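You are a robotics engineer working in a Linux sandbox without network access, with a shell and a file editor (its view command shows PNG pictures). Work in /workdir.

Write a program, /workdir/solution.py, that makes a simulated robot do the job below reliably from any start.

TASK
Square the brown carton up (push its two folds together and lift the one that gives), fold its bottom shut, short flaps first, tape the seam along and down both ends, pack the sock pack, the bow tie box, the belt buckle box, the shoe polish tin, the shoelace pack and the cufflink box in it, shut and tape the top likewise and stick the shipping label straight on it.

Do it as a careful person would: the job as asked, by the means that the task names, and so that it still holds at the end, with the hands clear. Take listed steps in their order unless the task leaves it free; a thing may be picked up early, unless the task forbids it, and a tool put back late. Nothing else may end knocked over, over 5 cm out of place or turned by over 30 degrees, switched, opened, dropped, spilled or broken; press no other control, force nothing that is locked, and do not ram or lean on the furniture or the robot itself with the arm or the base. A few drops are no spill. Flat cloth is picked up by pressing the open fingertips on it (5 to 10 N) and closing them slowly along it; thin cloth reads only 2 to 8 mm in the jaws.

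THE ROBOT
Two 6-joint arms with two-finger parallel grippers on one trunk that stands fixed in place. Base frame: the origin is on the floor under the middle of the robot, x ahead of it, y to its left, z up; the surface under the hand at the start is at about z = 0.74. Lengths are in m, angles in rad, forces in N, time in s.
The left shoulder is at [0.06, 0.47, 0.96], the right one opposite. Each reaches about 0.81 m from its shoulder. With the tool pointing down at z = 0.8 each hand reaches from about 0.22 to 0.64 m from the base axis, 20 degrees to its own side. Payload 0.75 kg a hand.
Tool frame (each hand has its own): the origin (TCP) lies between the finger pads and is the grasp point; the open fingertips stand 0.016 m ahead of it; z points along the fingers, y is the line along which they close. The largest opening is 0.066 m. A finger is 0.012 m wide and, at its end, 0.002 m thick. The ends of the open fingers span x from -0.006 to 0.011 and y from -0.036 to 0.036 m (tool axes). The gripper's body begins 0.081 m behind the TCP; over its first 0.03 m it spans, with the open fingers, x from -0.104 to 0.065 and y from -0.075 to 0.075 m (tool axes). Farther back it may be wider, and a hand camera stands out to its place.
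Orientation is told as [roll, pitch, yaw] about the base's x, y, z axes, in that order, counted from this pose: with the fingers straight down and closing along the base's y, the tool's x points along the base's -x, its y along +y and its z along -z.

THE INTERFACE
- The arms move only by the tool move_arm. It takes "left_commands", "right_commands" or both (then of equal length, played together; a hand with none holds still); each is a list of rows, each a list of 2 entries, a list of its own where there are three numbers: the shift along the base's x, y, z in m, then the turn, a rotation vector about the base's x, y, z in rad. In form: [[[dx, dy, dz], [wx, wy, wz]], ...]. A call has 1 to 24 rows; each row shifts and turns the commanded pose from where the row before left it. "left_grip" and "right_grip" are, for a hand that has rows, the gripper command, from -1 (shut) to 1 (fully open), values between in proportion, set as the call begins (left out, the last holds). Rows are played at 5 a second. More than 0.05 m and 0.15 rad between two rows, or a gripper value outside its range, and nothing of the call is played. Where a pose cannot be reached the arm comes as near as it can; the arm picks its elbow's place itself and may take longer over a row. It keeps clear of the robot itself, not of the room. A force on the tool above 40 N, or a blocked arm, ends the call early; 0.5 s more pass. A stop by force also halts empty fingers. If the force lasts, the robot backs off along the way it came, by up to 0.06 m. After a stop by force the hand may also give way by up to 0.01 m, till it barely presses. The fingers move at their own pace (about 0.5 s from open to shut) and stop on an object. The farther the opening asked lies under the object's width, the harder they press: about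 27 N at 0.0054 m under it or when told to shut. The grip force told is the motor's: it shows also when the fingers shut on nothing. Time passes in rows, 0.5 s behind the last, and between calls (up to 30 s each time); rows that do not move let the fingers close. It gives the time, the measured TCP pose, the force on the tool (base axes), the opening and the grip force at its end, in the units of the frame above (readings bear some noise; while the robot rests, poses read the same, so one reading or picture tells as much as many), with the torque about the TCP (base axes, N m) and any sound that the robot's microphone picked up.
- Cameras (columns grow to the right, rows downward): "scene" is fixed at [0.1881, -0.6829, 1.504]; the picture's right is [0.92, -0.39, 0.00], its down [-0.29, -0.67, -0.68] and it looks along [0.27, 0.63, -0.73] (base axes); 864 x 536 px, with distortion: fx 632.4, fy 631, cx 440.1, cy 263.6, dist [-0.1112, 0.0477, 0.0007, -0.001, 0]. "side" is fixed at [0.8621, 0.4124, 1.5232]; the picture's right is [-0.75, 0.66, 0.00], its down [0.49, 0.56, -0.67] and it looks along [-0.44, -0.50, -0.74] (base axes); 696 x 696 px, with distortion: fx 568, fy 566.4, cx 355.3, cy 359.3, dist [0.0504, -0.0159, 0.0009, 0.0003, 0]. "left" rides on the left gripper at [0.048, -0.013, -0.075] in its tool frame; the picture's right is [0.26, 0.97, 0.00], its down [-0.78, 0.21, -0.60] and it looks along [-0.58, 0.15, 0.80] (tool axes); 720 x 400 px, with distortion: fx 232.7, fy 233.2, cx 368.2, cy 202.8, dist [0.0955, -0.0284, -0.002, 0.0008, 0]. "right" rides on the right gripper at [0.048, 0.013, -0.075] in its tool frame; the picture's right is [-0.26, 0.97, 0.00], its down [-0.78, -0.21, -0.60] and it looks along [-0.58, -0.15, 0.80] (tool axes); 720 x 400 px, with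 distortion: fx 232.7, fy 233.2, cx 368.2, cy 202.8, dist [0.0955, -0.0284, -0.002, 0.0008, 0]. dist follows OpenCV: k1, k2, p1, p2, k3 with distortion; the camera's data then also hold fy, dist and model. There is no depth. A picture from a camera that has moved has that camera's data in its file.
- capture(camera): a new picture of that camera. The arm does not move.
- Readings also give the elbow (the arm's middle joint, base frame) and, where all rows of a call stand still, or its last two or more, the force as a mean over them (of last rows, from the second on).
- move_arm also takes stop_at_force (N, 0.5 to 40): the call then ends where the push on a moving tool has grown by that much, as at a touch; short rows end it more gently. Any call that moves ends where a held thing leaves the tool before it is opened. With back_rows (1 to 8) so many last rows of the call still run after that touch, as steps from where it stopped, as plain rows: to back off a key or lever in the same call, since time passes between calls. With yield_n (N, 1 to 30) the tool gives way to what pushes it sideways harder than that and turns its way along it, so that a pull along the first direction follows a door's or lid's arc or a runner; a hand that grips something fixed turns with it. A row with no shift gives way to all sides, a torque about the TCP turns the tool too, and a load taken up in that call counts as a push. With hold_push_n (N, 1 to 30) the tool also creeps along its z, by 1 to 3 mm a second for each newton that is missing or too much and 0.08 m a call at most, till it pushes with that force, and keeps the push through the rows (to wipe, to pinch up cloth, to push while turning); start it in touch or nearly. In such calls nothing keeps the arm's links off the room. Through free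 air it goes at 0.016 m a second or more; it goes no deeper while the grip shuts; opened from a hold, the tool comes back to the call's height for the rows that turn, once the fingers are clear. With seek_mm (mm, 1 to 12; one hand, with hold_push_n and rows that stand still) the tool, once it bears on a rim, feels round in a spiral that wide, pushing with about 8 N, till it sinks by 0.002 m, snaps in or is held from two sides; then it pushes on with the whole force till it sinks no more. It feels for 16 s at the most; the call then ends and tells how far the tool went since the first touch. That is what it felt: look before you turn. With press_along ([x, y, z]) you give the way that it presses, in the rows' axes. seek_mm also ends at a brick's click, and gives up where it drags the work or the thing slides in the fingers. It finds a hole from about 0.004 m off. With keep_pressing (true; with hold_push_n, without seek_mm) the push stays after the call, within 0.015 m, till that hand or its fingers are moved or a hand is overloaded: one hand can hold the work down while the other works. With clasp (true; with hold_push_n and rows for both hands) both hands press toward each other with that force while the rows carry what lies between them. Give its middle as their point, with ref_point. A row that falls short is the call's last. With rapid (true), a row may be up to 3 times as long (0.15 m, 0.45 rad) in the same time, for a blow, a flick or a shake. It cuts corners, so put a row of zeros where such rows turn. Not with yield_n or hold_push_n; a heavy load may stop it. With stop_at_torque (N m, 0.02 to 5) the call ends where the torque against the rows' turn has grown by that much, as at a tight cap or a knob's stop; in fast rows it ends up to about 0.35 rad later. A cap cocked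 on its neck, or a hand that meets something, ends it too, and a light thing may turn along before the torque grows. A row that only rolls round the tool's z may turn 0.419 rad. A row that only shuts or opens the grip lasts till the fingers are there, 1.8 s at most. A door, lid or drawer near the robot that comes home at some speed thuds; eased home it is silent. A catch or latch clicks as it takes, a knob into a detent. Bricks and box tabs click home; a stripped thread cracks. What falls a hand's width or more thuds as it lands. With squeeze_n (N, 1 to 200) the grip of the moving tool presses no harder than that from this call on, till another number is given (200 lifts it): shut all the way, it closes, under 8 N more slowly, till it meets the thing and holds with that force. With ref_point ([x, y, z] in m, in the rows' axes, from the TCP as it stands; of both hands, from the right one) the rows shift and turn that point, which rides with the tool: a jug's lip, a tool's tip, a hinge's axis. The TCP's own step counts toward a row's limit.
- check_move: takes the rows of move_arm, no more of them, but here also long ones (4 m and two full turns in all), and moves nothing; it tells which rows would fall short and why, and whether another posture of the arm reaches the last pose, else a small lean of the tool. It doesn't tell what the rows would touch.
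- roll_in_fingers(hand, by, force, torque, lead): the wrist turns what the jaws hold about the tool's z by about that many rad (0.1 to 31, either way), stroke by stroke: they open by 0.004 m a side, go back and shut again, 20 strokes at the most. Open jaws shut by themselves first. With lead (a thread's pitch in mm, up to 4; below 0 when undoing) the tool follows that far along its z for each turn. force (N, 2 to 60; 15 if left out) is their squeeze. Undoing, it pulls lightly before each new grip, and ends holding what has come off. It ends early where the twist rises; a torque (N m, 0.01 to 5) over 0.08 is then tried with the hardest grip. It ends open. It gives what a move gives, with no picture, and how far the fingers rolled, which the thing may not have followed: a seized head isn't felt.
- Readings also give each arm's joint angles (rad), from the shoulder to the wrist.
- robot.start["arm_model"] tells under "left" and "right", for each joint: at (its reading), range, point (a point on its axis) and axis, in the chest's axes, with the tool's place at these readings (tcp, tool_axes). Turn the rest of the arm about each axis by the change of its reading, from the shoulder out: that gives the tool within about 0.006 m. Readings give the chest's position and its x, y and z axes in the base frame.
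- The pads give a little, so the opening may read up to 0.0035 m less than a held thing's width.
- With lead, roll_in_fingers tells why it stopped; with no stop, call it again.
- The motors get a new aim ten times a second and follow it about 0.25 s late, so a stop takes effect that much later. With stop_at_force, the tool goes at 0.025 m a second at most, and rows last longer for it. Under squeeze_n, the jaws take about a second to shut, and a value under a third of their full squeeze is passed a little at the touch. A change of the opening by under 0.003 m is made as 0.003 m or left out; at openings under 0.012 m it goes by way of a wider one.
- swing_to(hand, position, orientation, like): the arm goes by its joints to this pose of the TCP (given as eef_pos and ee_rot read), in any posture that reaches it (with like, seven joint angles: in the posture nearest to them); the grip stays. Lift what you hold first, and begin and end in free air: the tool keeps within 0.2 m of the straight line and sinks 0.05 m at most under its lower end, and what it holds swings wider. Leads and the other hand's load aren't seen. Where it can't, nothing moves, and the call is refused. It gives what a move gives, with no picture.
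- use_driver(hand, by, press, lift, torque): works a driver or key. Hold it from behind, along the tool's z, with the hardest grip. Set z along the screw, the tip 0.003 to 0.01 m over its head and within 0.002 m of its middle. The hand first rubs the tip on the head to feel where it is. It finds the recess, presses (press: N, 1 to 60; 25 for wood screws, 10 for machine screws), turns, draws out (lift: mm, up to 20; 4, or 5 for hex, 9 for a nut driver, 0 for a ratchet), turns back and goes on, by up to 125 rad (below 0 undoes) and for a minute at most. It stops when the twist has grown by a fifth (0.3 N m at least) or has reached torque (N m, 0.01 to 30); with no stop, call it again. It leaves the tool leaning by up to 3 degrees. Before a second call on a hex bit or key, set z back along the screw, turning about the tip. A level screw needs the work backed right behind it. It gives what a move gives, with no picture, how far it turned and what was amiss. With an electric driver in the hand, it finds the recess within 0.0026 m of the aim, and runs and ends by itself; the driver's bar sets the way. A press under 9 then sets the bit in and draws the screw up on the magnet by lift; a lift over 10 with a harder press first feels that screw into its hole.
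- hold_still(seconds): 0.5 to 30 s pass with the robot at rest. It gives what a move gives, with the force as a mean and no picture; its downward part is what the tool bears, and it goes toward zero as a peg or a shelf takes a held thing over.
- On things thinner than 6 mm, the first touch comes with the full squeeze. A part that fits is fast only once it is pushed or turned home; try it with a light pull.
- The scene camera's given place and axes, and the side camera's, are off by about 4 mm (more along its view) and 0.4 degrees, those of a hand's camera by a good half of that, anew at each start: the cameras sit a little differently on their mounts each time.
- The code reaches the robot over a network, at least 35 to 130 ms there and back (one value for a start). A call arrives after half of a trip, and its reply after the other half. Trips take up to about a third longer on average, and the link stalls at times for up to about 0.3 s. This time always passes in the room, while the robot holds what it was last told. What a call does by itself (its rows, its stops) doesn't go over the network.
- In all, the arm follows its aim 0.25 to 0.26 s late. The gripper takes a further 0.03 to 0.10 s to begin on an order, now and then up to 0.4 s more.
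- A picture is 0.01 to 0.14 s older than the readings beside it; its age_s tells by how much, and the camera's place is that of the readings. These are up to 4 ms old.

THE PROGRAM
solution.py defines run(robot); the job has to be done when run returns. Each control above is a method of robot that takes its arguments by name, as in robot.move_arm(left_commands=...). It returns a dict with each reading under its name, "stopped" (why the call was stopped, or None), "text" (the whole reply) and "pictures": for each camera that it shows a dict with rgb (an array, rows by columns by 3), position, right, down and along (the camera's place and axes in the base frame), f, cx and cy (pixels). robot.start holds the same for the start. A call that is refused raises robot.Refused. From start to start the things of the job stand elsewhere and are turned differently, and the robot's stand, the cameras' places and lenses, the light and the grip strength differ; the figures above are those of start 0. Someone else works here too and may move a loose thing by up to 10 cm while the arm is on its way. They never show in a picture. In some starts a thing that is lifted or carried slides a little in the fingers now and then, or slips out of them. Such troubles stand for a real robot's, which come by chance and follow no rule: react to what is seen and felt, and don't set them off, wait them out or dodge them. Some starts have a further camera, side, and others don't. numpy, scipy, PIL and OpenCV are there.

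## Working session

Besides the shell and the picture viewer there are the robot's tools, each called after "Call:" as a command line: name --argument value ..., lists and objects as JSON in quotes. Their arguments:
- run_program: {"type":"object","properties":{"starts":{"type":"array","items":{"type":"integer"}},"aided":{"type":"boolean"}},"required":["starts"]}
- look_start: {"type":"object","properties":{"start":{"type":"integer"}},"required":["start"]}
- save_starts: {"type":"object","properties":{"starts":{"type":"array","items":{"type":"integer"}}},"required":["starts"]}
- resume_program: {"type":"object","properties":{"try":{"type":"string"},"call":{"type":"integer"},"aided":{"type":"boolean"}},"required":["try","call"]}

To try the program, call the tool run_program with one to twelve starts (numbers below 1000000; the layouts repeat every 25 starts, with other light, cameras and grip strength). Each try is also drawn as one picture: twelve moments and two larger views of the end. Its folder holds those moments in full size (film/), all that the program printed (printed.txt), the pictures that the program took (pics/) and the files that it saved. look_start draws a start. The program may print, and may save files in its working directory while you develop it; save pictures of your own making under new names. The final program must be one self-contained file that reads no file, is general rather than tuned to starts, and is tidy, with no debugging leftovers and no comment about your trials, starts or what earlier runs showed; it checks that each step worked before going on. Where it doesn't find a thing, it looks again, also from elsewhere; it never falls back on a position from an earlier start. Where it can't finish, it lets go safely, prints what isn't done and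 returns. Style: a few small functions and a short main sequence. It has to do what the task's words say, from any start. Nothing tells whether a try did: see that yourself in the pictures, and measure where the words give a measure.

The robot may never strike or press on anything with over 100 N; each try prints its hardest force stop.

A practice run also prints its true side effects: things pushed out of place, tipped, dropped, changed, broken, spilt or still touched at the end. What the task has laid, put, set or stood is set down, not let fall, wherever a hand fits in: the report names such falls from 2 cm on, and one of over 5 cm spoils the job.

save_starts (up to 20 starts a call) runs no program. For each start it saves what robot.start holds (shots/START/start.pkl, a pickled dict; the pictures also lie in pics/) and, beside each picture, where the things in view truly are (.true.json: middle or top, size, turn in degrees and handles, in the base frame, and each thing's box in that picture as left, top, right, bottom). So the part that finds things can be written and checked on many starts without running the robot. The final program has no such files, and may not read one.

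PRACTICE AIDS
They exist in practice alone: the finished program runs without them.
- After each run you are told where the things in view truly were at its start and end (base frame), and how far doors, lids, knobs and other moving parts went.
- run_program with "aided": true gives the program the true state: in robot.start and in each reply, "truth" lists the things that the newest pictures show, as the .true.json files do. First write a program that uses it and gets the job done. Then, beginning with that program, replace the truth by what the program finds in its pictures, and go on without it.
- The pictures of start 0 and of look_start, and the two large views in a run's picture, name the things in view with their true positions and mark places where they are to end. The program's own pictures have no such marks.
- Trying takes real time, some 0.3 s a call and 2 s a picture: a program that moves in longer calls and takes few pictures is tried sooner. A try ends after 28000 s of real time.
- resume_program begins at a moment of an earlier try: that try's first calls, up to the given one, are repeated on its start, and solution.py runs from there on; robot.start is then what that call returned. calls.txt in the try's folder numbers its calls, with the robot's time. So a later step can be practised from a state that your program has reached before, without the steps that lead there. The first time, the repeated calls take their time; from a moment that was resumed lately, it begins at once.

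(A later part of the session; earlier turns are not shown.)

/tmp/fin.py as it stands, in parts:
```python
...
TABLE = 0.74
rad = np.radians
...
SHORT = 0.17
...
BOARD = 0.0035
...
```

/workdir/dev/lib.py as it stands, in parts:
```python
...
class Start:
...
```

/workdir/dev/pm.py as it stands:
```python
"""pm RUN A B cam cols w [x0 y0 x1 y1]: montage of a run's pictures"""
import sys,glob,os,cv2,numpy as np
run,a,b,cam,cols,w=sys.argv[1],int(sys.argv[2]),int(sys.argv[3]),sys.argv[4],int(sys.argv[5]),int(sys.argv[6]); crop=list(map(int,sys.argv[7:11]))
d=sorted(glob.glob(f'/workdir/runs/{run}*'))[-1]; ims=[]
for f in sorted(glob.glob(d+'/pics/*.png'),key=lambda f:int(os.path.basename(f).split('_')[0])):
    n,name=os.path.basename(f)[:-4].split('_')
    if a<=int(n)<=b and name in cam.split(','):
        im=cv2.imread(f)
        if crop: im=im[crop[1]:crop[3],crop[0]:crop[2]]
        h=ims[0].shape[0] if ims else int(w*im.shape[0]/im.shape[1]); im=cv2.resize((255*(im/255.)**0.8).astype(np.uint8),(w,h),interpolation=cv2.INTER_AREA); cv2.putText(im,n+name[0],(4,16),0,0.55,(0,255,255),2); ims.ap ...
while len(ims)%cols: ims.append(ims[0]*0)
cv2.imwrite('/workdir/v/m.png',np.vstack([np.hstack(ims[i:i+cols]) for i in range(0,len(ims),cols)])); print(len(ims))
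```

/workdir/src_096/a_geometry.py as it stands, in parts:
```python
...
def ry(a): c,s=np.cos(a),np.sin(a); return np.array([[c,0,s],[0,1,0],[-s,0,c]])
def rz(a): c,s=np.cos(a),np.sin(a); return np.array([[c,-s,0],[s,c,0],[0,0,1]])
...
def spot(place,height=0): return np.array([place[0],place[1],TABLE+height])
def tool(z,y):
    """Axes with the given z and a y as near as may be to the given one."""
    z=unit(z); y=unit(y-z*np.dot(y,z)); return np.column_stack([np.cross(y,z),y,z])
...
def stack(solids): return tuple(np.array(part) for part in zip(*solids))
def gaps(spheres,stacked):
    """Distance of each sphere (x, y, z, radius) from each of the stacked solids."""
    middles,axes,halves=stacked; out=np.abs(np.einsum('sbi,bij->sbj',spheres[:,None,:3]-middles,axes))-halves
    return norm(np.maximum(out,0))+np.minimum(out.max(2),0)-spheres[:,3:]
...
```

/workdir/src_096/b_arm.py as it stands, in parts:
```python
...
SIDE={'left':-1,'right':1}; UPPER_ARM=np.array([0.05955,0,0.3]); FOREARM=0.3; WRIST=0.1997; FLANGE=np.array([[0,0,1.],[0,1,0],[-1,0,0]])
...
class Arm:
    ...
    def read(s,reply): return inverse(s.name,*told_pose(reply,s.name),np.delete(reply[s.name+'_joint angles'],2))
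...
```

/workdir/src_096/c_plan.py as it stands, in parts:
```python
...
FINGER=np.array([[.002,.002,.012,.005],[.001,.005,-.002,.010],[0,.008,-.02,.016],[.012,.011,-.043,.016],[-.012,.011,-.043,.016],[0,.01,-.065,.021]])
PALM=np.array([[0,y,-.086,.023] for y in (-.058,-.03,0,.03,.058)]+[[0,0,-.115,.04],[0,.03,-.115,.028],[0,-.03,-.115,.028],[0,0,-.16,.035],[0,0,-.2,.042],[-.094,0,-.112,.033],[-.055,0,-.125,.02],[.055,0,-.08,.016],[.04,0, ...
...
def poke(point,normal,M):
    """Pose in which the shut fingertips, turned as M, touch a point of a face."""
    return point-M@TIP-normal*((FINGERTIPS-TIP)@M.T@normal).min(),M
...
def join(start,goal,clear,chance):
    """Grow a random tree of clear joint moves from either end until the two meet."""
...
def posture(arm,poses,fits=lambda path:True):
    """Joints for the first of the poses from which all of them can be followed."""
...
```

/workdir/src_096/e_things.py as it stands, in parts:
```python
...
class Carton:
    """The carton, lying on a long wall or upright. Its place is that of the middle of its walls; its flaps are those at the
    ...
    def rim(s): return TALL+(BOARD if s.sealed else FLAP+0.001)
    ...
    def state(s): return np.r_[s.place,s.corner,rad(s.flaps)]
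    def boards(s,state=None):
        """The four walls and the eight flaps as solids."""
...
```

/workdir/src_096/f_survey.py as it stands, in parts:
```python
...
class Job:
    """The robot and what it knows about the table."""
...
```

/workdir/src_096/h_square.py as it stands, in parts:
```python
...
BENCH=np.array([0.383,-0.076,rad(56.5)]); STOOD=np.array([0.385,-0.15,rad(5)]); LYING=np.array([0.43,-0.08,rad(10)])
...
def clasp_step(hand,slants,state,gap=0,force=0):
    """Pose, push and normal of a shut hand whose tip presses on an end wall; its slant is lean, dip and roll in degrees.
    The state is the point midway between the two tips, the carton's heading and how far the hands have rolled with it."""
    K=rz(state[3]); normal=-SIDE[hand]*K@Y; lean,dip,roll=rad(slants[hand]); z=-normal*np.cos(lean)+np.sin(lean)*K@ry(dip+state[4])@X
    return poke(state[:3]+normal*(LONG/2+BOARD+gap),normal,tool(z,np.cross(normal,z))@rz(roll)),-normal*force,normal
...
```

```bash
cd /workdir; ./rows 097_start218 858 925 | grep -v ' m l ' | cut -c1-110; python3 dev/pm.py 097_start218 975 1010 left,right 4 400
```

```text
858 m r at [.468 -.519 .844] err [-2 -2 -2] w .0218 F [7.5, -.9, -12.0]
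859 m r at [.446 -.578 1.028] err [-2 2 -1] w .0218 F [1.2, -1.8, -6.9]
860 m r at [.561 -.325 1.097] err [1 -126 34] w .0218 F [-11.1, -.6, -5.5]
861 m r at [.555 -.199 1.06] err [-5 0 -3] w .0218 F [-12.8, -4.9, -6.4]
862 capture scene
863 capture left
## 863 seat [.221 -.001 -.005] .47
864 m r at [.559 -.197 1.013] err [-4 -3 -1] w .0218 F [-14.3, -5.0, -7.8]
865 m r at [.563 -.194 .98] err [-1 0 -1] w .0218 F [2.3, .8, .3]
866 m r at [.557 -.189 .975] err [2 0 -6] w .0218 F [15.7, 5.9, -5.1]
868 m r at [.551 -.186 .98] err [0 0 -1] w .0218 F [15.5, 5.3, -3.6]
869 m r at [.549 -.185 .981] err [0 -1 0] w .0218 F [16.3, 5.0, -3.9]
870 m r at [.547 -.185 .982] err [2 -3 1] push [-1.1 .8 0.] w .0218 F [15.0, 3.2, -4.8]
871 m r at [.542 -.182 .983] err [0 -2 2] push [-2.2 1.5 0.] w .022 F [17.5, 3.8, -5.5]
872 m r at [.536 -.175 .979] err [-2 2 -2] push [-3.3 2.3 0.] w .0228 F [17.5, 3.3, -3.7]
 rip
## 872 feel_wall -.12349999999999997 0s
## 872 feel_wall -.12349999999999997 0s
873 m r at [.535 -.174 .986] err [-3 3 -4] push [-3.3 2.3 0.] w .0228 F [4.3, -2.7, -11.3]
874 m r at [.535 -.174 .996] err [-2 2 -2] push [-3.3 2.3 0.] w .0228 F [5.7, -1.5, -1.4]
875 m r at [.534 -.175 1.004] err [-2 1 -1] push [-3.3 2.3 0.] w .0228 F [3.7, -2.7, -11.1]
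876 m r at [.534 -.175 1.012] err [-1 0 -2] push [-3.3 2.3 0.] w .0228 F [3.8, -1.9, -1.9]
 !! 876 ['heard: snap, rip']
877 m r at [.532 -.175 1.019] err [-2 -1 -2] push [-3.3 2.3 0.] w .023 F [4.9, -1.8, -11.2]
878 m r at [.533 -.175 1.026] err [-1 -1 -2] push [-3.3 2.3 0.] w .023 F [4.3, -2.4, -1.8]
 rip
879 m r at [.533 -.174 1.034] err [-1 0 -1] push [-3. 2.1 0.] w .023 F [4.1, -2.3, -11.6]
880 m r at [.534 -.174 1.045] err [0 0 1] push [-.8 .6 0.] w .0226 F [1.6, -.6, -8.4]
881 m r at [.533 -.175 1.051] err [-1 -1 -2] w .0218 F [1.1, -.1, -11.0]
882 m r at [.526 -.173 1.049] err [-3 -3 -4] w .0218 F [16.0, 6.3, -2.0]
883 m r at [.526 -.174 1.049] err [-3 -3 -5] w .0218 F [-1.9, -1.5, -8.9]
884 m r at [.528 -.173 1.048] err [0 -3 2] push [-0. -0. -6.] w .0218 F [11.4, 4.2, 7.9]
 rip
885 m r at [.526 -.174 1.047] err [-2 -4 -1] push [-0. -0. -6.] w .0218 F [-1.4, -1.5, .3]
886 m r at [.508 -.158 1.048] err [-2 0 0] push [-0. -0. -6.] w .0218 F [11.0, 3.8, 6.2]
 rip
887 m r at [.491 -.146 1.049] err [-2 -1 -1] push [-0. -0. -6.] w .0218 F [1.2, 5.1, 7.4]
 rip
888 m r at [.475 -.135 1.051] err [0 -2 0] push [-0. -0. -6.] w .0218 F [9.2, 3.2, 9.4]
 rip
889 m r at [.457 -.123 1.052] err [1 -2 0] push [-0. -0. -6.] w .0218 F [8.5, 3.1, 9.6]
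 rip
890 m r at [.441 -.109 1.053] err [2 -1 0] push [-0. -0. -6.] w .0218 F [7.0, 2.6, 11.5]
891 m r at [.421 -.095 1.054] err [0 1 1] push [-0. -0. -6.] w .0218 F [7.2, 4.5, 1.8]
 rip
892 m r at [.407 -.086 1.054] err [2 -1 0] push [-0. -0. -6.] w .0218 F [6.4, 4.4, 9.5]
 rip
893 m r at [.391 -.074 1.054] err [1 1 0] push [-0. -0. -6.] w .0218 F [6.5, 4.0, 1.8]
 rip
## 893 roll_up True 0s
898 m r at [.366 -.058 1.056] err [0 1 0] push [-0. -0. -5.] w .0218 F [4.4, 2.1, 6.9]
 rip
899 m r at [.325 -.025 1.056] err [2 3 -1] push [-0. -0. -5.] w .0218 F [-.8, -4.0, 7.7]
900 m r at [.278 .001 1.043] err [-1 -1 -5] push [-0. -0. -5.] w .0222 F [-.7, -8.6, 4.1]
 rip
901 m r at [.238 .029 1.02] err [0 -2 -8] push [-0. -0. -5.] w .0228 F [.4, -11.6, 2.4]
902 m r at [.199 .058 .992] err [-1 1 -7] push [-0. -0. -5.] w .0232 F [2.0, -13.0, 3.7]
 rip
903 m r at [.166 .079 .96] err [0 -1 -5] push [-0. -0. -5.] w .0232 F [2.6, -14.4, 4.6]
 rip
## 910 hold_down True 0s
911 m r at [.159 .082 .961] err [1 -3 -1] push [-0. -0. -3.] w .0232 F [4.1, -16.8, -.7]
912 m r at [.145 .092 .962] err [-5 1 4] w .022 F [2.2, -16.1, -2.7]
913 m r at [.144 .093 .944] err [-2 -1 -2] w .0218 F [2.9, -16.3, -1.8]
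915 m r at [.155 .085 .94] err [5 -5 -7] push [4.9 -3.4 -0.] w .0226 F [-6.1, 18.4, -8.4]
 rip
916 m r at [.158 .083 .934] err [2 -4 -11] push [4.9 -3.4 -0.] w .0232 F [-7.8, 19.9, -7.5]
917 m r at [.16 .082 .931] err [-1 -1 -4] push [4.9 -3.4 -0.] w .0232 F [-9.6, 17.4, -6.3]
918 m r at [.161 .082 .93] err [0 -1 2] push [4.9 -3.4 -0.] w .0232 F [-8.7, 14.8, -4.9]
 !! 918 ['heard: snap, rip']
919 m r at [.163 .082 .93] err [2 -1 9] push [4.9 -3.4 -0.] w .0232 F [-5.4, 1.0, -.6]
920 m r at [.122 .105 .94] err [-4 -2 3] w .0232 F [5.6, -18.6, -1.6]
## 920 roll_down True 1s
922 m r at [.07 .04 1.019] err [0 -3 -4] w .0232 F [-4.7, 16.6, -5.9]
 !! 922 ['heard: snap']
8
```

View /workdir/v/m.png

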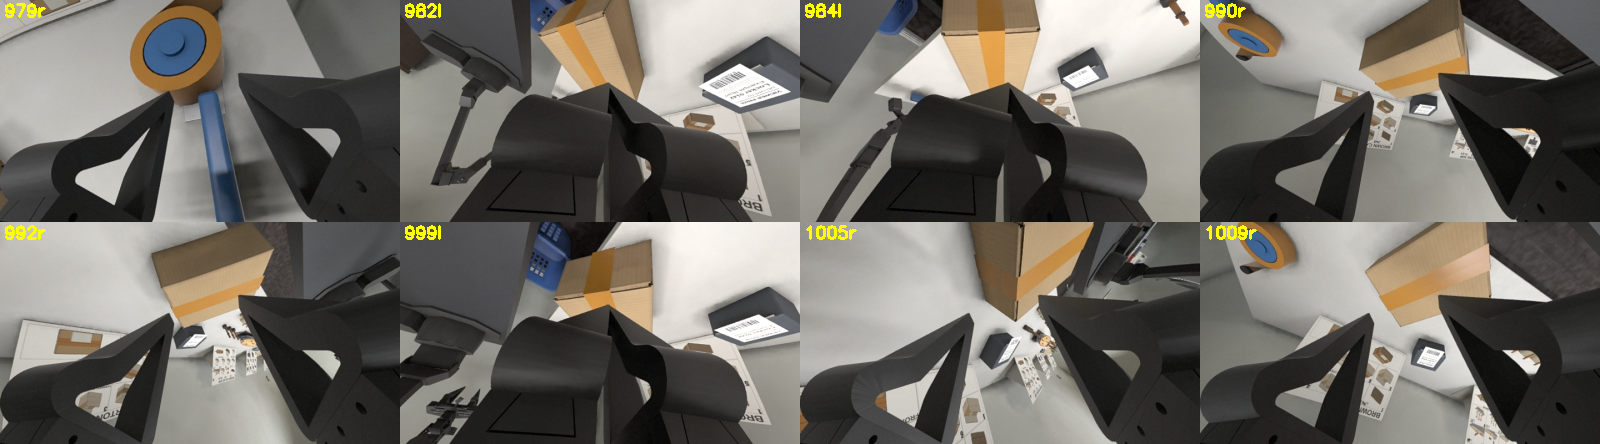

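```bash
cd /workdir; cat > /tmp/b.py <<'E'
exec(open('/workdir/dev/lib.py').read())
import itertools,multiprocessing as mp
job=Job(Start(0)); rig=job.rig
def can(hand,slant,place,sealed):
    box=Carton(place,True,sealed); arm=rig.arms[hand]
    way=[np.r_[spot(p,box.rim()-0.045),p[2],0] for p in np.linspace(box.place,BENCH,3)]
    try: posture(arm,[clasp_step(hand,{hand:slant},*step)[0] for step in [(way[0],0.035),*[(s,0,6) for s in way]]]); return True
    except Unreachable: return False
if __name__=='__main__':
  for sealed in (False,True):
    print('sealed',sealed,' rows dx, cols dy -0.1..0.1, blocks dθ -20,0,20')
    for dx in np.arange(-0.08,0.11,0.02):
        print(f'{dx:5.2f}','   '.join(''.join('.RLB'[can('right',(62,35,65),BENCH+[dx,dy,rad(t)],sealed)+2*can('left',(64,90,115),BENCH+[dx,dy,rad(t)],sealed)] for dy in np.arange(-0.1,0.11,0.02)) for t in (-20,0,20)))
E
time python3 /tmp/b.py
```

```text
sealed False  rows dx, cols dy -0.1..0.1, blocks dθ -20,0,20
-0.08 BBBBBBBBBBB   BBBBBBBBBBB   RBBBBBBBBBB
-0.06 BBBBBBBBBBB   BBBBBBBBBBB   RBBBBBBBBBB
-0.04 BBBBBBBBBBB   BBBBBBBBBBB   RBBBBBBBBBB
-0.02 BBBBBBBBBBB   BBBBBBBBBBB   RBBBBBBBBBB
 0.00 BBBBBBBBBBB   BBBBBBBBBBB   RBBBBBBBBLL
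 0.02 BBBBBBBBBBB   BBBBBBBBBBB   RRBBBBBLLLL
 0.04 BBBBBBBBBBB   BBBBBBBBBBB   RRBLLLLLLLL
 0.06 BBBBBBBBBBB   BBBBBBBBBBB   ..LLLLLLLLL
 0.08 BBBBBBBBBBB   BBBBBBBBBBB   ..LLLLLLLLL
 0.10 BBBBBBBBBBB   BBBBBBBBBBB   ...LLLLLLLL
sealed True  rows dx, cols dy -0.1..0.1, blocks dθ -20,0,20
-0.08 RRRRRRRRRRR   RRRRRRRRRRR   RRRRRRRRRRR
-0.06 BBBBBBBBBBB   RRRRRRRRRRR   RRRRRRRRRRR
-0.04 BBBBBBBBBBB   RRRRRRRRRRR   RRRRRRRRRRR
-0.02 BBBBBBBBBBB   BBBBBBBBBBB   RRRRRRRRR..
 0.00 BBBBBBBBBBB   BBBBBBBBBBB   RRRRRRR....
 0.02 BBBBBBBBBBB   BBBBBBBBBBB   RBBBLLLLLLL
 0.04 BBBBBBBBBBB   BBBBBBBBBBB   .LLLLLLLLLL
 0.06 BBBBBBBBBBB   BBBBBBBBBBB   .LLLLLLLLLL
 0.08 BBBBBBBBBBB   BBBBBBBBBBB   ..LLLLLLLLL
 0.10 BBBBBBBBBBB   BBBBBBBBLLL   ..LLLLLLLLL
real	0m9.094s
user	0m8.245s
sys	0m0.090s
```

```bash
cd /workdir; cat > /tmp/c.py <<'E'
exec(open('/tmp/b.py').read().split("if __name__")[0])
places=[BENCH+[dx,dy,rad(t)] for dx in (-0.09,-0.06,-0.03,0,0.04,0.09) for dy in (-0.09,0,0.09) for t in (-28,-12,0,12,28)]
def clearance(hand,slant):
    box=Carton(BENCH,True,True); out=[]
    for flaps in ([50,90,50,90],[90,90,90,90]):
        box.flaps[:]=flaps; p,M=clasp_step(hand,{hand:slant},np.r_[spot(BENCH,box.rim()-0.045),BENCH[2],0])[0]
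        S=np.vstack([FINGER[2:],FINGER[2:]*[1,-1,1,1],PALM]); S=np.column_stack([p+S[:,:3]@M.T,S[:,3]])
        out.append(min(gaps(S,stack(box.boards())).min(),(S[:,2]-S[:,3]).min()-TABLE-0.03))
    return min(out)
def work(a):
    hand,slant=a
    if clearance(hand,slant)<-0.002 or not can(hand,slant,BENCH,True) or not can(hand,slant,BENCH,False): return None
    return [can(hand,slant,p,s) for s in (True,False) for p in places]
for hand,cur in (('left',(64,90,115)),('right',(62,35,65))):
    print(hand,'clear now',clearance(hand,cur))
    C=[cur]+[(l,d,r) for l in (45,55,64,72) for d in (20,35,50,70,90,110,130,150) for r in range(-180,180,30)]
    with mp.Pool(2) as P: R=P.map(work,[(hand,c) for c in C],chunksize=4)
    R={c:np.array(r) for c,r in zip(C,R) if r}; have=R[cur].copy(); print(len(R),'cover',have.mean().round(2),'any',np.any(list(R.values()),0).mean().round(2))
    for _ in range(3):
        best=sorted(R,key=lambda c:-(R[c]|have).sum())[:4]; print([(c,(R[c]|have).mean().round(2),round(clearance(hand,c),3)) for c in best]); have|=R[best[0]]
    pickle.dump((places,R),open(f'/tmp/sl_{hand}.pkl','wb'))
E
time timeout 560 python3 /tmp/c.py
```

```text
left clear now -0.007698182100782405Traceback (most recent call last):
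  File "/tmp/c.py", line 18, in <module>
    R={c:np.array(r) for c,r in zip(C,R) if r}; have=R[cur].copy(); print(len(R),'cover',have.mean().round(2),'any',np.any(list(R.values()),0).mean().round(2))
                                                     ~^^^^^
KeyError: (64, 90, 115)

real	0m45.312s
user	1m17.877s
sys	0m0.182s
```

```bash
cd /workdir; sed -i 's/clearance(hand,slant)<-0.002/clearance(hand,slant)<-0.0085/' /tmp/c.py; time timeout 570 python3 /tmp/c.py
```

```text
left clear now -0.007698182100782405
111 cover 0.75 any 0.87
[((72, 130, -180), np.float64(0.87), np.float64(-0.005)), ((72, 110, -180), np.float64(0.86), np.float64(-0.001)), ((72, 110, 0), np.float64(0.86), np.float64(-0.007)), ((64, 110, -180), np.float64(0.85), np.float64(0.003))]
[((64, 90, 115), np.float64(0.87), np.float64(-0.008)), ((45, 130, -150), np.float64(0.87), np.float64(0.01)), ((45, 150, -150), np.float64(0.87), np.float64(0.01)), ((55, 90, -150), np.float64(0.87), np.float64(0.005))]
[((64, 90, 115), np.float64(0.87), np.float64(-0.008)), ((45, 130, -150), np.float64(0.87), np.float64(0.01)), ((45, 150, -150), np.float64(0.87), np.float64(0.01)), ((55, 90, -150), np.float64(0.87), np.float64(0.005))]
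right clear now -0.015443579582936823Traceback (most recent call last):
  File "/tmp/c.py", line 18, in <module>
    R={c:np.array(r) for c,r in zip(C,R) if r}; have=R[cur].copy(); print(len(R),'cover',have.mean().round(2),'any',np.any(list(R.values()),0).mean().round(2))
                                                     ~^^^^^
KeyError: (62, 35, 65)

real	2m45.072s
user	4m41.905s
sys	0m0.303s
```

```bash
cd /workdir; python3 - <<'E'
s=open('/tmp/c.py').read()
s=s.replace("(('left',(64,90,115)),('right',(62,35,65)))","(('right',(62,35,65)),)").replace("clearance(hand,slant)<-0.0085 or","(clearance(hand,slant)<-0.012 and slant!=(62,35,65)) or").replace("for l in (45,55,64,72) for d in (20,35,50,70,90,110,130,150)","for l in (55,64,70,76) for d in (10,20,30,40,55,70)")
open('/tmp/c2.py','w').write(s)
E
time timeout 570 python3 /tmp/c2.py
```

```text
right clear now -0.015443579582936823
198 cover 0.84 any 0.94
[((76, 20, -180), np.float64(0.94), np.float64(-0.009)), ((76, 20, -60), np.float64(0.94), np.float64(-0.012)), ((76, 30, -180), np.float64(0.94), np.float64(-0.009)), ((76, 30, -60), np.float64(0.94), np.float64(-0.012))]
[((62, 35, 65), np.float64(0.94), np.float64(-0.015)), ((55, 10, -60), np.float64(0.94), np.float64(-0.011)), ((55, 20, -150), np.float64(0.94), np.float64(-0.0)), ((55, 20, -120), np.float64(0.94), np.float64(-0.003))]
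[((62, 35, 65), np.float64(0.94), np.float64(-0.015)), ((55, 10, -60), np.float64(0.94), np.float64(-0.011)), ((55, 20, -150), np.float64(0.94), np.float64(-0.0)), ((55, 20, -120), np.float64(0.94), np.float64(-0.003))]
real	2m1.494s
user	3m21.391s
sys	0m0.268s
```

```bash
cd /workdir; cat > /tmp/d.py <<'E'
exec(open('/tmp/b.py').read().split("if __name__")[0])
SL={'left':[(64,90,115),(64,110,180),(72,120,180)],'right':[(62,35,65),(72,25,180)]}
def row(a):
    sealed,dx=a
    def k(hand,p): return any(can(hand,s,p,sealed) for s in SL[hand])
    return f'{dx:5.2f} '+'   '.join(''.join('.RLB'[k('right',BENCH+[dx,dy,rad(t)])+2*k('left',BENCH+[dx,dy,rad(t)])] for dy in np.arange(-0.1,0.11,0.025)) for t in (-30,-15,0,10,20,30))
with mp.Pool(2) as P:
    for sealed in (False,True): print('\n'.join(P.map(row,[(sealed,dx) for dx in np.arange(-0.1,0.11,0.02)]))); print()
E
time python3 /tmp/d.py; grep -h 'moved True' -B1 runs/0[6-9]*/log.txt | grep ' box ' | grep ' U ' | cut -c1-110 | head -30
```

```text
-0.10 BBBBBBBBB   BBBBBBBBB   BBBBBBBBB   BBBBBBBBB   BBBBBBBBB   BBBBBBBBB
-0.08 BBBBBBBBB   BBBBBBBBB   BBBBBBBBB   BBBBBBBBB   BBBBBBBBB   BBBBBBBBB
-0.06 BBBBBBBBB   BBBBBBBBB   BBBBBBBBB   BBBBBBBBB   BBBBBBBBB   BBBBBBBBB
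-0.04 BBBBBBBBB   BBBBBBBBB   BBBBBBBBB   BBBBBBBBB   BBBBBBBBB   BBBBBBBBB
-0.02 BBBBBBBBB   BBBBBBBBB   BBBBBBBBB   BBBBBBBBB   BBBBBBBBB   BBBBBBBBB
 0.00 BBBBBBBBB   BBBBBBBBB   BBBBBBBBB   BBBBBBBBB   BBBBBBBBB   BBBBBBBLL
 0.02 BBBBBBBBB   BBBBBBBBB   BBBBBBBBB   BBBBBBBBB   BBBBBBBBB   BBBBBLLLL
 0.04 BBBBBBBBB   BBBBBBBBB   BBBBBBBBB   BBBBBBBBB   BBBBBBBBL   BBBLLLLLL
 0.06 BBBBBBBBB   BBBBBBBBB   BBBBBBBBB   BBBBBBBBB   BBBBBBLLL   LLLLLLLLL
 0.08 BBBBBBBBB   BBBBBBBBB   BBBBBBBBB   BBBBBBBBB   BBBBLLLLL   LLLLLLLLL
 0.10 BBBBBBBBB   BBBBBBBBB   BBBBBBBBB   BBBBBBBBL   LLLLLLLLL   LLLLLLLLL

-0.10 BBBBBBBBB   RRRRRRRRR   RRRRRRRRR   RRRRRRRRR   RRRRRRRRR   RRRRRRRRR
-0.08 BBBBBBBBB   BBBBBBBBB   RRRRRRRRR   RRRRRRRRR   RRRRRRRRR   RRRRRRRRR
-0.06 BBBBBBBBB   BBBBBBBBB   RRRRRRRRR   RRRRRRRRR   RRRRRRRRR   RRRRRRRRR
-0.04 BBBBBBBBB   BBBBBBBBB   BBBBBBBBB   BBBBBBBBB   RRRRRRRRR   RRRRRRRR.
-0.02 BBBBBBBBB   BBBBBBBBB   BBBBBBBBB   BBBBBBBBB   BBBBBBBBB   RRRRRR...
 0.00 BBBBBBBBB   BBBBBBBBB   BBBBBBBBB   BBBBBBBBB   BBBBBBBBB   BBBBLLLLL
 0.02 BBBBBBBBB   BBBBBBBBB   BBBBBBBBB   BBBBBBBBB   BBBBBBBBL   BBLLLLLLL
 0.04 BBBBBBBBB   BBBBBBBBB   BBBBBBBBB   BBBBBBBBB   BBBBBBLLL   LLLLLLLLL
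 0.06 BBBBBBBBB   BBBBBBBBB   BBBBBBBBB   BBBBBBBBB   BBBLLLLLL   LLLLLLLLL
 0.08 BBBBBBBBB   BBBBBBBBB   BBBBBBBBB   BBBBBBBLL   LLLLLLLLL   LLLLLLLLL
 0.10 BBBBBBBBB   BBBBBBBBB   BBBBBBBBB   BBBBLLLLL   LLLLLLLLL   LLLLLLLLL

## 951 box 22581 U 0.91 1s [ 0.38  -0.095] 55.6 c91 [-13   2 -17   3] ERR [ 2 -8  1] -0.4 | ([0.426, -0.015, 0
## 1274 box 13090 U 0.90 1s [ 0.362 -0.075] 51.0 c90 [85 93 88 96] ERR [-1 -3  1] 0.0 | ([0.417, -0.004, 0.795
## 673 box 5811 U 0.67 1s [ 0.367 -0.069] 56.1 c89 [-15  -2 -19   2] ERR [-8  5  1] 0.1 | ([0.425, -0.004, 0.7
## 701 box 4731 U 0.62 1s [ 0.38  -0.076] 55.0 c89 [-15  -2 -19   2] ERR [ 6 -4  1] 0.0 | ([0.426, -0.002, 0.7
## 731 box 100899 U 0.72 2s [ 0.378 -0.101] 55.2 c89 [-17   1 -17   2] ERR [-2 -3  1] 0.2 | ([0.43, -0.027, 0.
real	0m12.182s
user	0m19.848s
sys	0m0.188s
```

```bash
cd /workdir; cat > /tmp/e.py <<'E'
exec(open('/tmp/b.py').read().split("def can")[0])
def step(hand,slant,state,gap=0):
    K=rz(state[3]-np.pi/2); normal=-SIDE[hand]*K@Y; lean,dip,roll=rad(slant); z=-normal*np.cos(lean)+np.sin(lean)*K@ry(dip)@X
    return poke(state[:3]+normal*(SHORT/2+BOARD+gap),normal,tool(z,np.cross(normal,z))@rz(roll))
def can(hand,slant,place,sealed):
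    box=Carton(place,True,sealed); arm=rig.arms[hand]
    way=[np.r_[spot(p,box.rim()-0.045),p[2],0] for p in np.linspace(box.place,BENCH,3)]
    try: posture(arm,[step(hand,slant,way[0],0.035)]+[step(hand,slant,s) for s in way]); return True
    except Unreachable: return False
places=[BENCH+[dx,dy,rad(t)] for dx in (-0.09,-0.04,0.04,0.09) for dy in (-0.09,0,0.09) for t in (-28,0,28)]
def clearance(hand,slant):
    box=Carton(BENCH,True,True); box.flaps[:]=[45,90,45,90]; p,M=step(hand,slant,np.r_[spot(BENCH,box.rim()-0.045),BENCH[2],0])
    S=np.vstack([FINGER[2:],FINGER[2:]*[1,-1,1,1],PALM]); S=np.column_stack([p+S[:,:3]@M.T,S[:,3]])
    return min(gaps(S,stack(box.boards())).min(),(S[:,2]-S[:,3]).min()-TABLE-0.04)
def work(a):
    hand,slant=a
    if clearance(hand,slant)<-0.002 or not can(hand,slant,BENCH,True) or not can(hand,slant,BENCH,False): return None
    return [can(hand,slant,p,s) for s in (True,False) for p in places]
if 'search' in sys.argv:
  for hand in SIDE:
    C=[(l,d,r) for l in (45,55,64) for d in (50,70,90,110,130) for r in range(-180,180,30)]
    with mp.Pool(2) as P: R=P.map(work,[(hand,c) for c in C],chunksize=4)
    R={c:np.array(r) for c,r in zip(C,R) if r}; print(hand,len(R),'any',np.any(list(R.values()),0).mean().round(2))
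    print([(c,float(R[c].mean().round(2)),float(round(clearance(hand,c),3))) for c in sorted(R,key=lambda c:-R[c].sum())[:24]])
E
time timeout 570 python3 /tmp/e.py search
```

```text
left 91 any 0.86
[((64, 50, -180), 0.85, 0.002), ((64, 50, 150), 0.85, -0.0), ((55, 50, -180), 0.83, 0.008), ((55, 50, 60), 0.83, 0.003), ((55, 50, 120), 0.83, 0.002), ((55, 50, 150), 0.83, 0.005), ((55, 50, 90), 0.82, -0.0), ((64, 50, 60), 0.82, -0.002), ((64, 50, 30), 0.81, 0.001), ((55, 50, -150), 0.79, 0.005), ((55, 50, 30), 0.79, 0.007), ((45, 50, -180), 0.75, 0.012), ((45, 50, -150), 0.75, 0.009), ((45, 50, 60), 0.75, 0.008), ((45, 50, 90), 0.75, 0.005), ((45, 50, 120), 0.75, 0.007), ((45, 50, 150), 0.75, 0.01), ((55, 50, -120), 0.75, 0.002), ((55, 50, -90), 0.74, -0.0), ((45, 50, 30), 0.72, 0.009), ((64, 70, -180), 0.72, 0.003), ((64, 70, -150), 0.72, 0.0), ((64, 70, 0), 0.72, 0.006), ((64, 70, 150), 0.72, 0.0)]
right 134 any 0.96
[((64, 90, -180), 0.96, 0.003), ((64, 90, -150), 0.96, 0.0), ((64, 90, 60), 0.96, -0.002), ((64, 90, 150), 0.96, 0.0), ((64, 110, -180), 0.96, 0.003), ((64, 110, -150), 0.96, 0.0), ((64, 110, 150), 0.96, 0.0), ((64, 110, 60), 0.94, -0.002), ((64, 130, 150), 0.94, -0.0), ((64, 90, 30), 0.93, 0.003), ((55, 90, -150), 0.92, 0.005), ((55, 130, -150), 0.92, 0.005), ((55, 130, 120), 0.92, 0.002), ((64, 70, -150), 0.92, 0.0), ((64, 130, 30), 0.92, 0.001), ((64, 110, -60), 0.9, -0.002), ((64, 130, -180), 0.9, 0.002), ((64, 130, 60), 0.9, -0.002), ((45, 130, -120), 0.89, 0.007), ((45, 130, 150), 0.89, 0.01), ((55, 90, -120), 0.89, 0.002), ((55, 110, -180), 0.89, 0.008), ((55, 110, -150), 0.89, 0.005), ((55, 130, -180), 0.89, 0.008)]
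real	1m4.724s
user	1m54.847s
sys	0m0.233s
```

```bash
cd /workdir; cat > /tmp/f.py <<'E'
exec(open('/tmp/b.py').read().split("if __name__")[0]); can_end=can
exec(open('/tmp/e.py').read().split("\n",1)[1])
END_={'left':(64,90,115),'right':(62,35,65)}
for SL in ({'left':(60,40,180),'right':(64,100,180)},{'left':(58,30,180),'right':(64,100,180)}):
  print(SL,[clearance(h,SL[h]) for h in SL])
  def row(a):
    sealed,dx=a
    def k(p):
        e=all(can_end(h,END_[h],p,sealed) for h in SIDE); l=all(can(h,SL[h],p,sealed) for h in SIDE); return '.eLB'[e+2*l]
    return f'{dx:5.2f} '+'   '.join(''.join(k(BENCH+[dx,dy,rad(t)]) for dy in np.arange(-0.1,0.11,0.025)) for t in (-30,-15,0,10,20,30))
  with mp.Pool(2) as P:
    for sealed in (False,True): print('\n'.join(P.map(row,[(sealed,dx) for dx in np.arange(-0.1,0.11,0.04)]))); print()
E
time python3 /tmp/f.py
```

```text
{'left': (60, 40, 180), 'right': (64, 100, 180)} [np.float64(-0.002900028256632596), np.float64(0.0033765374696034557)]
-0.10 BBBBBBBBB   BBBBBBBBB   BBBBBBBBB   BBBBBBBBB   LBBBBBBBB   .LBBBBBBB
-0.06 BBBBBBBBB   BBBBBBBBB   BBBBBBBBB   BBBBBBBBB   .eBBBBBBB   .LBBBBBBL
-0.02 eBBBBBBBB   BBBBBBBBB   BBBBBBBBB   BBBBBBBBB   LBeBBBBBB   L.LBLLLLL
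 0.02 eeeBBBBBB   BBBBBBBBB   BBBBBBBBB   BBBBBBBBB   LBeBBLLLL   LL.LLLLLL
 0.06 eeeeeeBBB   eBBBBBBBB   BBBBBBBBB   BBBBBBBLL   LLLLLLLLL   LLL.LLLLL
 0.10 eeeeeeeee   eeeBBBBBB   BBBBBBBBB   LLLLLLLLL   LLLLLLLLL   LLLLLLLLL

-0.10 eeeeeeeee   .........   .LLLLLLLL   LLLLLLLLL   LLLLLLLLL   .........
-0.06 BBBBBBBBB   BBBBBBBBB   LLLLLLLLL   LLLLLLLLL   LLLLLLLLL   LLLLLLLLL
-0.02 eeBBBBBBB   BBBBBBBBB   BBBBBBBBB   LLLLLLLLL   LLLLLLLLL   LLLLLLLLL
 0.02 eeeeBBBBB   BBBBBBBBB   BBBBBBBBB   BBBBBBBBB   LBBLLLLLL   LLLLLLLLL
 0.06 eeeeeeeBB   eBBBBBBBB   BBBBBBBBB   BBBBBLLLL   LLLLLLLLL   LLLLLLLLL
 0.10 eeeeeeeee   eeeeBBBBB   BBBBBBBLL   LLLLLLLLL   LLLLLLLLL   LLLLLLLLL

{'left': (58, 30, 180), 'right': (64, 100, 180)} [np.float64(-0.006261502398774557), np.float64(0.0033765374696034557)]
-0.10 BBBBBBBBB   BBBBBBBBB   BBBBBBBBB   BBBBBBBBB   LBBBBBBBB   LLBBBBBBB
-0.06 BBBBBBBBB   BBBBBBBBB   BBBBBBBBB   BBBBBBBBB   LBBBBBBBB   LLBBBBBBL
-0.02 BBBBBBBBB   BBBBBBBBB   BBBBBBBBB   BBBBBBBBB   LBBBBBBBB   LLLBLLLLL
 0.02 eeBBBBBBB   BBBBBBBBB   BBBBBBBBB   BBBBBBBBB   LBBBBLLLL   LLLLLLLLL
 0.06 eeeeeBBBB   BBBBBBBBB   BBBBBBBBB   BBBBBBBLL   LLLLLLLLL   LLLLLLLLL
 0.10 eeeeeeeee   eeBBBBBBB   BBBBBBBBB   LLLLLLLLL   LLLLLLLLL   LLLLLLLLL

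-0.10 eeeeeeeee   .........   .LLLLLLLL   LLLLLLLLL   LLLLLLLLL   .........
-0.06 BBBBBBBBB   BBBBBBBBB   LLLLLLLLL   LLLLLLLLL   LLLLLLLLL   LLLLLLLLL
-0.02 eeBBBBBBB   BBBBBBBBB   BBBBBBBBB   LLLLLLLLL   LLLLLLLLL   LLLLLLLLL
 0.02 eeeeBBBBB   BBBBBBBBB   BBBBBBBBB   BBBBBBBBB   LBBLLLLLL   LLLLLLLLL
 0.06 eeeeeeeBB   eBBBBBBBB   BBBBBBBBB   BBBBBLLLL   LLLLLLLLL   LLLLLLLLL
 0.10 eeeeeeeee   eeeeBBBBB   BBBBBBBLL   LLLLLLLLL   LLLLLLLLL   LLLLLLLLL

real	0m19.851s
user	0m31.546s
sys	0m0.254s
```

```bash
cd /workdir; ./rows 097_start219 698 722 q | cut -c1-170
```

```text
698 m l at [.364 -.098 .781] err [-2 2 -3] w .048 q [1.06 .96 1.06 .05 .67 .54] F [-5.3, 7.5, 2.8]
699 m l at [.365 -.099 .781] err [-1 1 -3] w .062 q [1.06 .96 1.05 .05 .66 .54] F [-2.1, 4.3, 1.4]
700 m l at [.365 -.102 .989] err [-1 -2 1] w .062 q [1.06 .69 .88 .04 .99 .56] F [.2, .5, -4.9]
## 700 set_down True bow tie box 0s
701 m l at [.365 -.102 .989] err [-1 -2 2] w .066 q [1.06 .69 .88 .04 1. .56] F [1.8, -2.3, -4.5]
702 m l at [.405 .441 .912] err [26 -32 10] w .066 q [.02 .01 2.07 .11 .96 -1.76] F [8.1, -1.4, -.3]
703 m l at [.375 .469 .904] err [-4 -4 2] w .066 q [-.07 -.05 2.17 .11 .95 -1.94] F [8.1, -.6, -.5]
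704 m l at [.314 .415 .861] err [-5 -4 -1] w .066 q [-.11 .01 2.35 .5 .99 -2.12] F [2.4, -.9, 3.1]
705 capture left
706 capture scene
## 706 sock pack True .86 .2s [.312 .38 -1.737] ERR [-1 -2] -1
707 m l at [.307 .379 .809] err [-6 -4 0] w .066 q [.03 .15 2.43 .64 .76 -2.16] F [2.2, .8, 3.2]
708 m l at [.316 .384 .809] err [4 2 0] w .066 q [0. .16 2.41 .65 .74 -2.2] F [-5.8, -.5, 2.1]
709 m l at [.314 .384 .812] err [2 1 2] w .066 q [.01 .14 2.42 .64 .74 -2.18] F [7.0, .5, -6.5]
710 m l at [.31 .382 .809] err [-2 -1 -1] w .066 q [.02 .16 2.42 .64 .75 -2.17] F [1.2, .5, 3.8]
711 m l at [.31 .381 .794] err [-2 -1 0] w .0657 q [.01 .21 2.43 .69 .7 -2.24] F [.8, 2.2, 9.5]
712 m l at [.316 .38 .793] err [3 -2 14] w .0657 q [.01 .21 2.42 .72 .69 -2.29] F [-1.7, .7, 4.5]
 !! 712 ['stopped in row 2 (left hand): the force on the tool passed its limit at 43 N (the readings are from after the stop); the commanded pose is n
713 m l at [.316 .38 .794] err [1 0 1] w .066 q [.01 .21 2.42 .72 .69 -2.29] F [3.8, .6, -4.5]
714 m l at [.319 .418 .865] err [0 0 3] w .066 q [-.12 -0. 2.35 .5 .98 -2.11] F [-.9, -1.0, -4.7]
715 capture left
716 capture scene
## 716 sock pack True .83 .2s [.327 .351 1.455] ERR [-1 -3] 2
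717 m l at [.32 .42 .867] err [1 1 5] w .0 q [-.12 -.01 2.35 .5 .98 -2.11] F [-1.0, .7, -3.5]
718 s l at [.316 .419 .864] err [1 0 3] w .0 q [-.09 -.01 2.35 .45 .97 -2.02] F [.4, 1.5, -4.1]
719 m l at [.377 .384 .932] err [-1 1 2] w .0 q [.58 -.14 2.3 -.75 .88 .04] F [-.2, 1.6, -4.4]
720 m l at [.32 .347 .841] err [-3 2 -2] w .0 q [.78 .09 2.39 -.73 .84 .78] F [2.6, -.1, 4.0]
721 m l at [.32 .348 .812] err [-3 3 -2] w .0 q [.78 .19 2.41 -.82 .76 .9] F [2.1, -.7, 3.4]
722 m l at [.319 .348 .797] err [-4 4 -2] w .0 q [.78 .24 2.41 -.86 .73 .95] F [-2.8, 3.0, 3.2]
```

```bash
cd /workdir && ls && wc src/* && diff -r src src_096 && echo same
```

```text
__pycache__
aside
dev
dry
final.py
final_096.py
lg
ls2
mk
pics
rows
runs
shots
sm
solution.py
src
src_096
start0
sub.py
v
   45   255  2674 src/a_geometry.py
  154   786 10832 src/b_arm.py
   89   559  6580 src/c_plan.py
  145   728 12489 src/d_vision.py
  108   708  9096 src/e_things.py
   92   500  6948 src/f_survey.py
  190  1087 14423 src/g_goods.py
  133   859 11566 src/h_square.py
   70   378  5530 src/i_flaps.py
  166   974 12163 src/j_tape.py
   57   369  4663 src/k_label.py
   28   133  1417 src/z_main.py
 1277  7336 98381 total
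same
```

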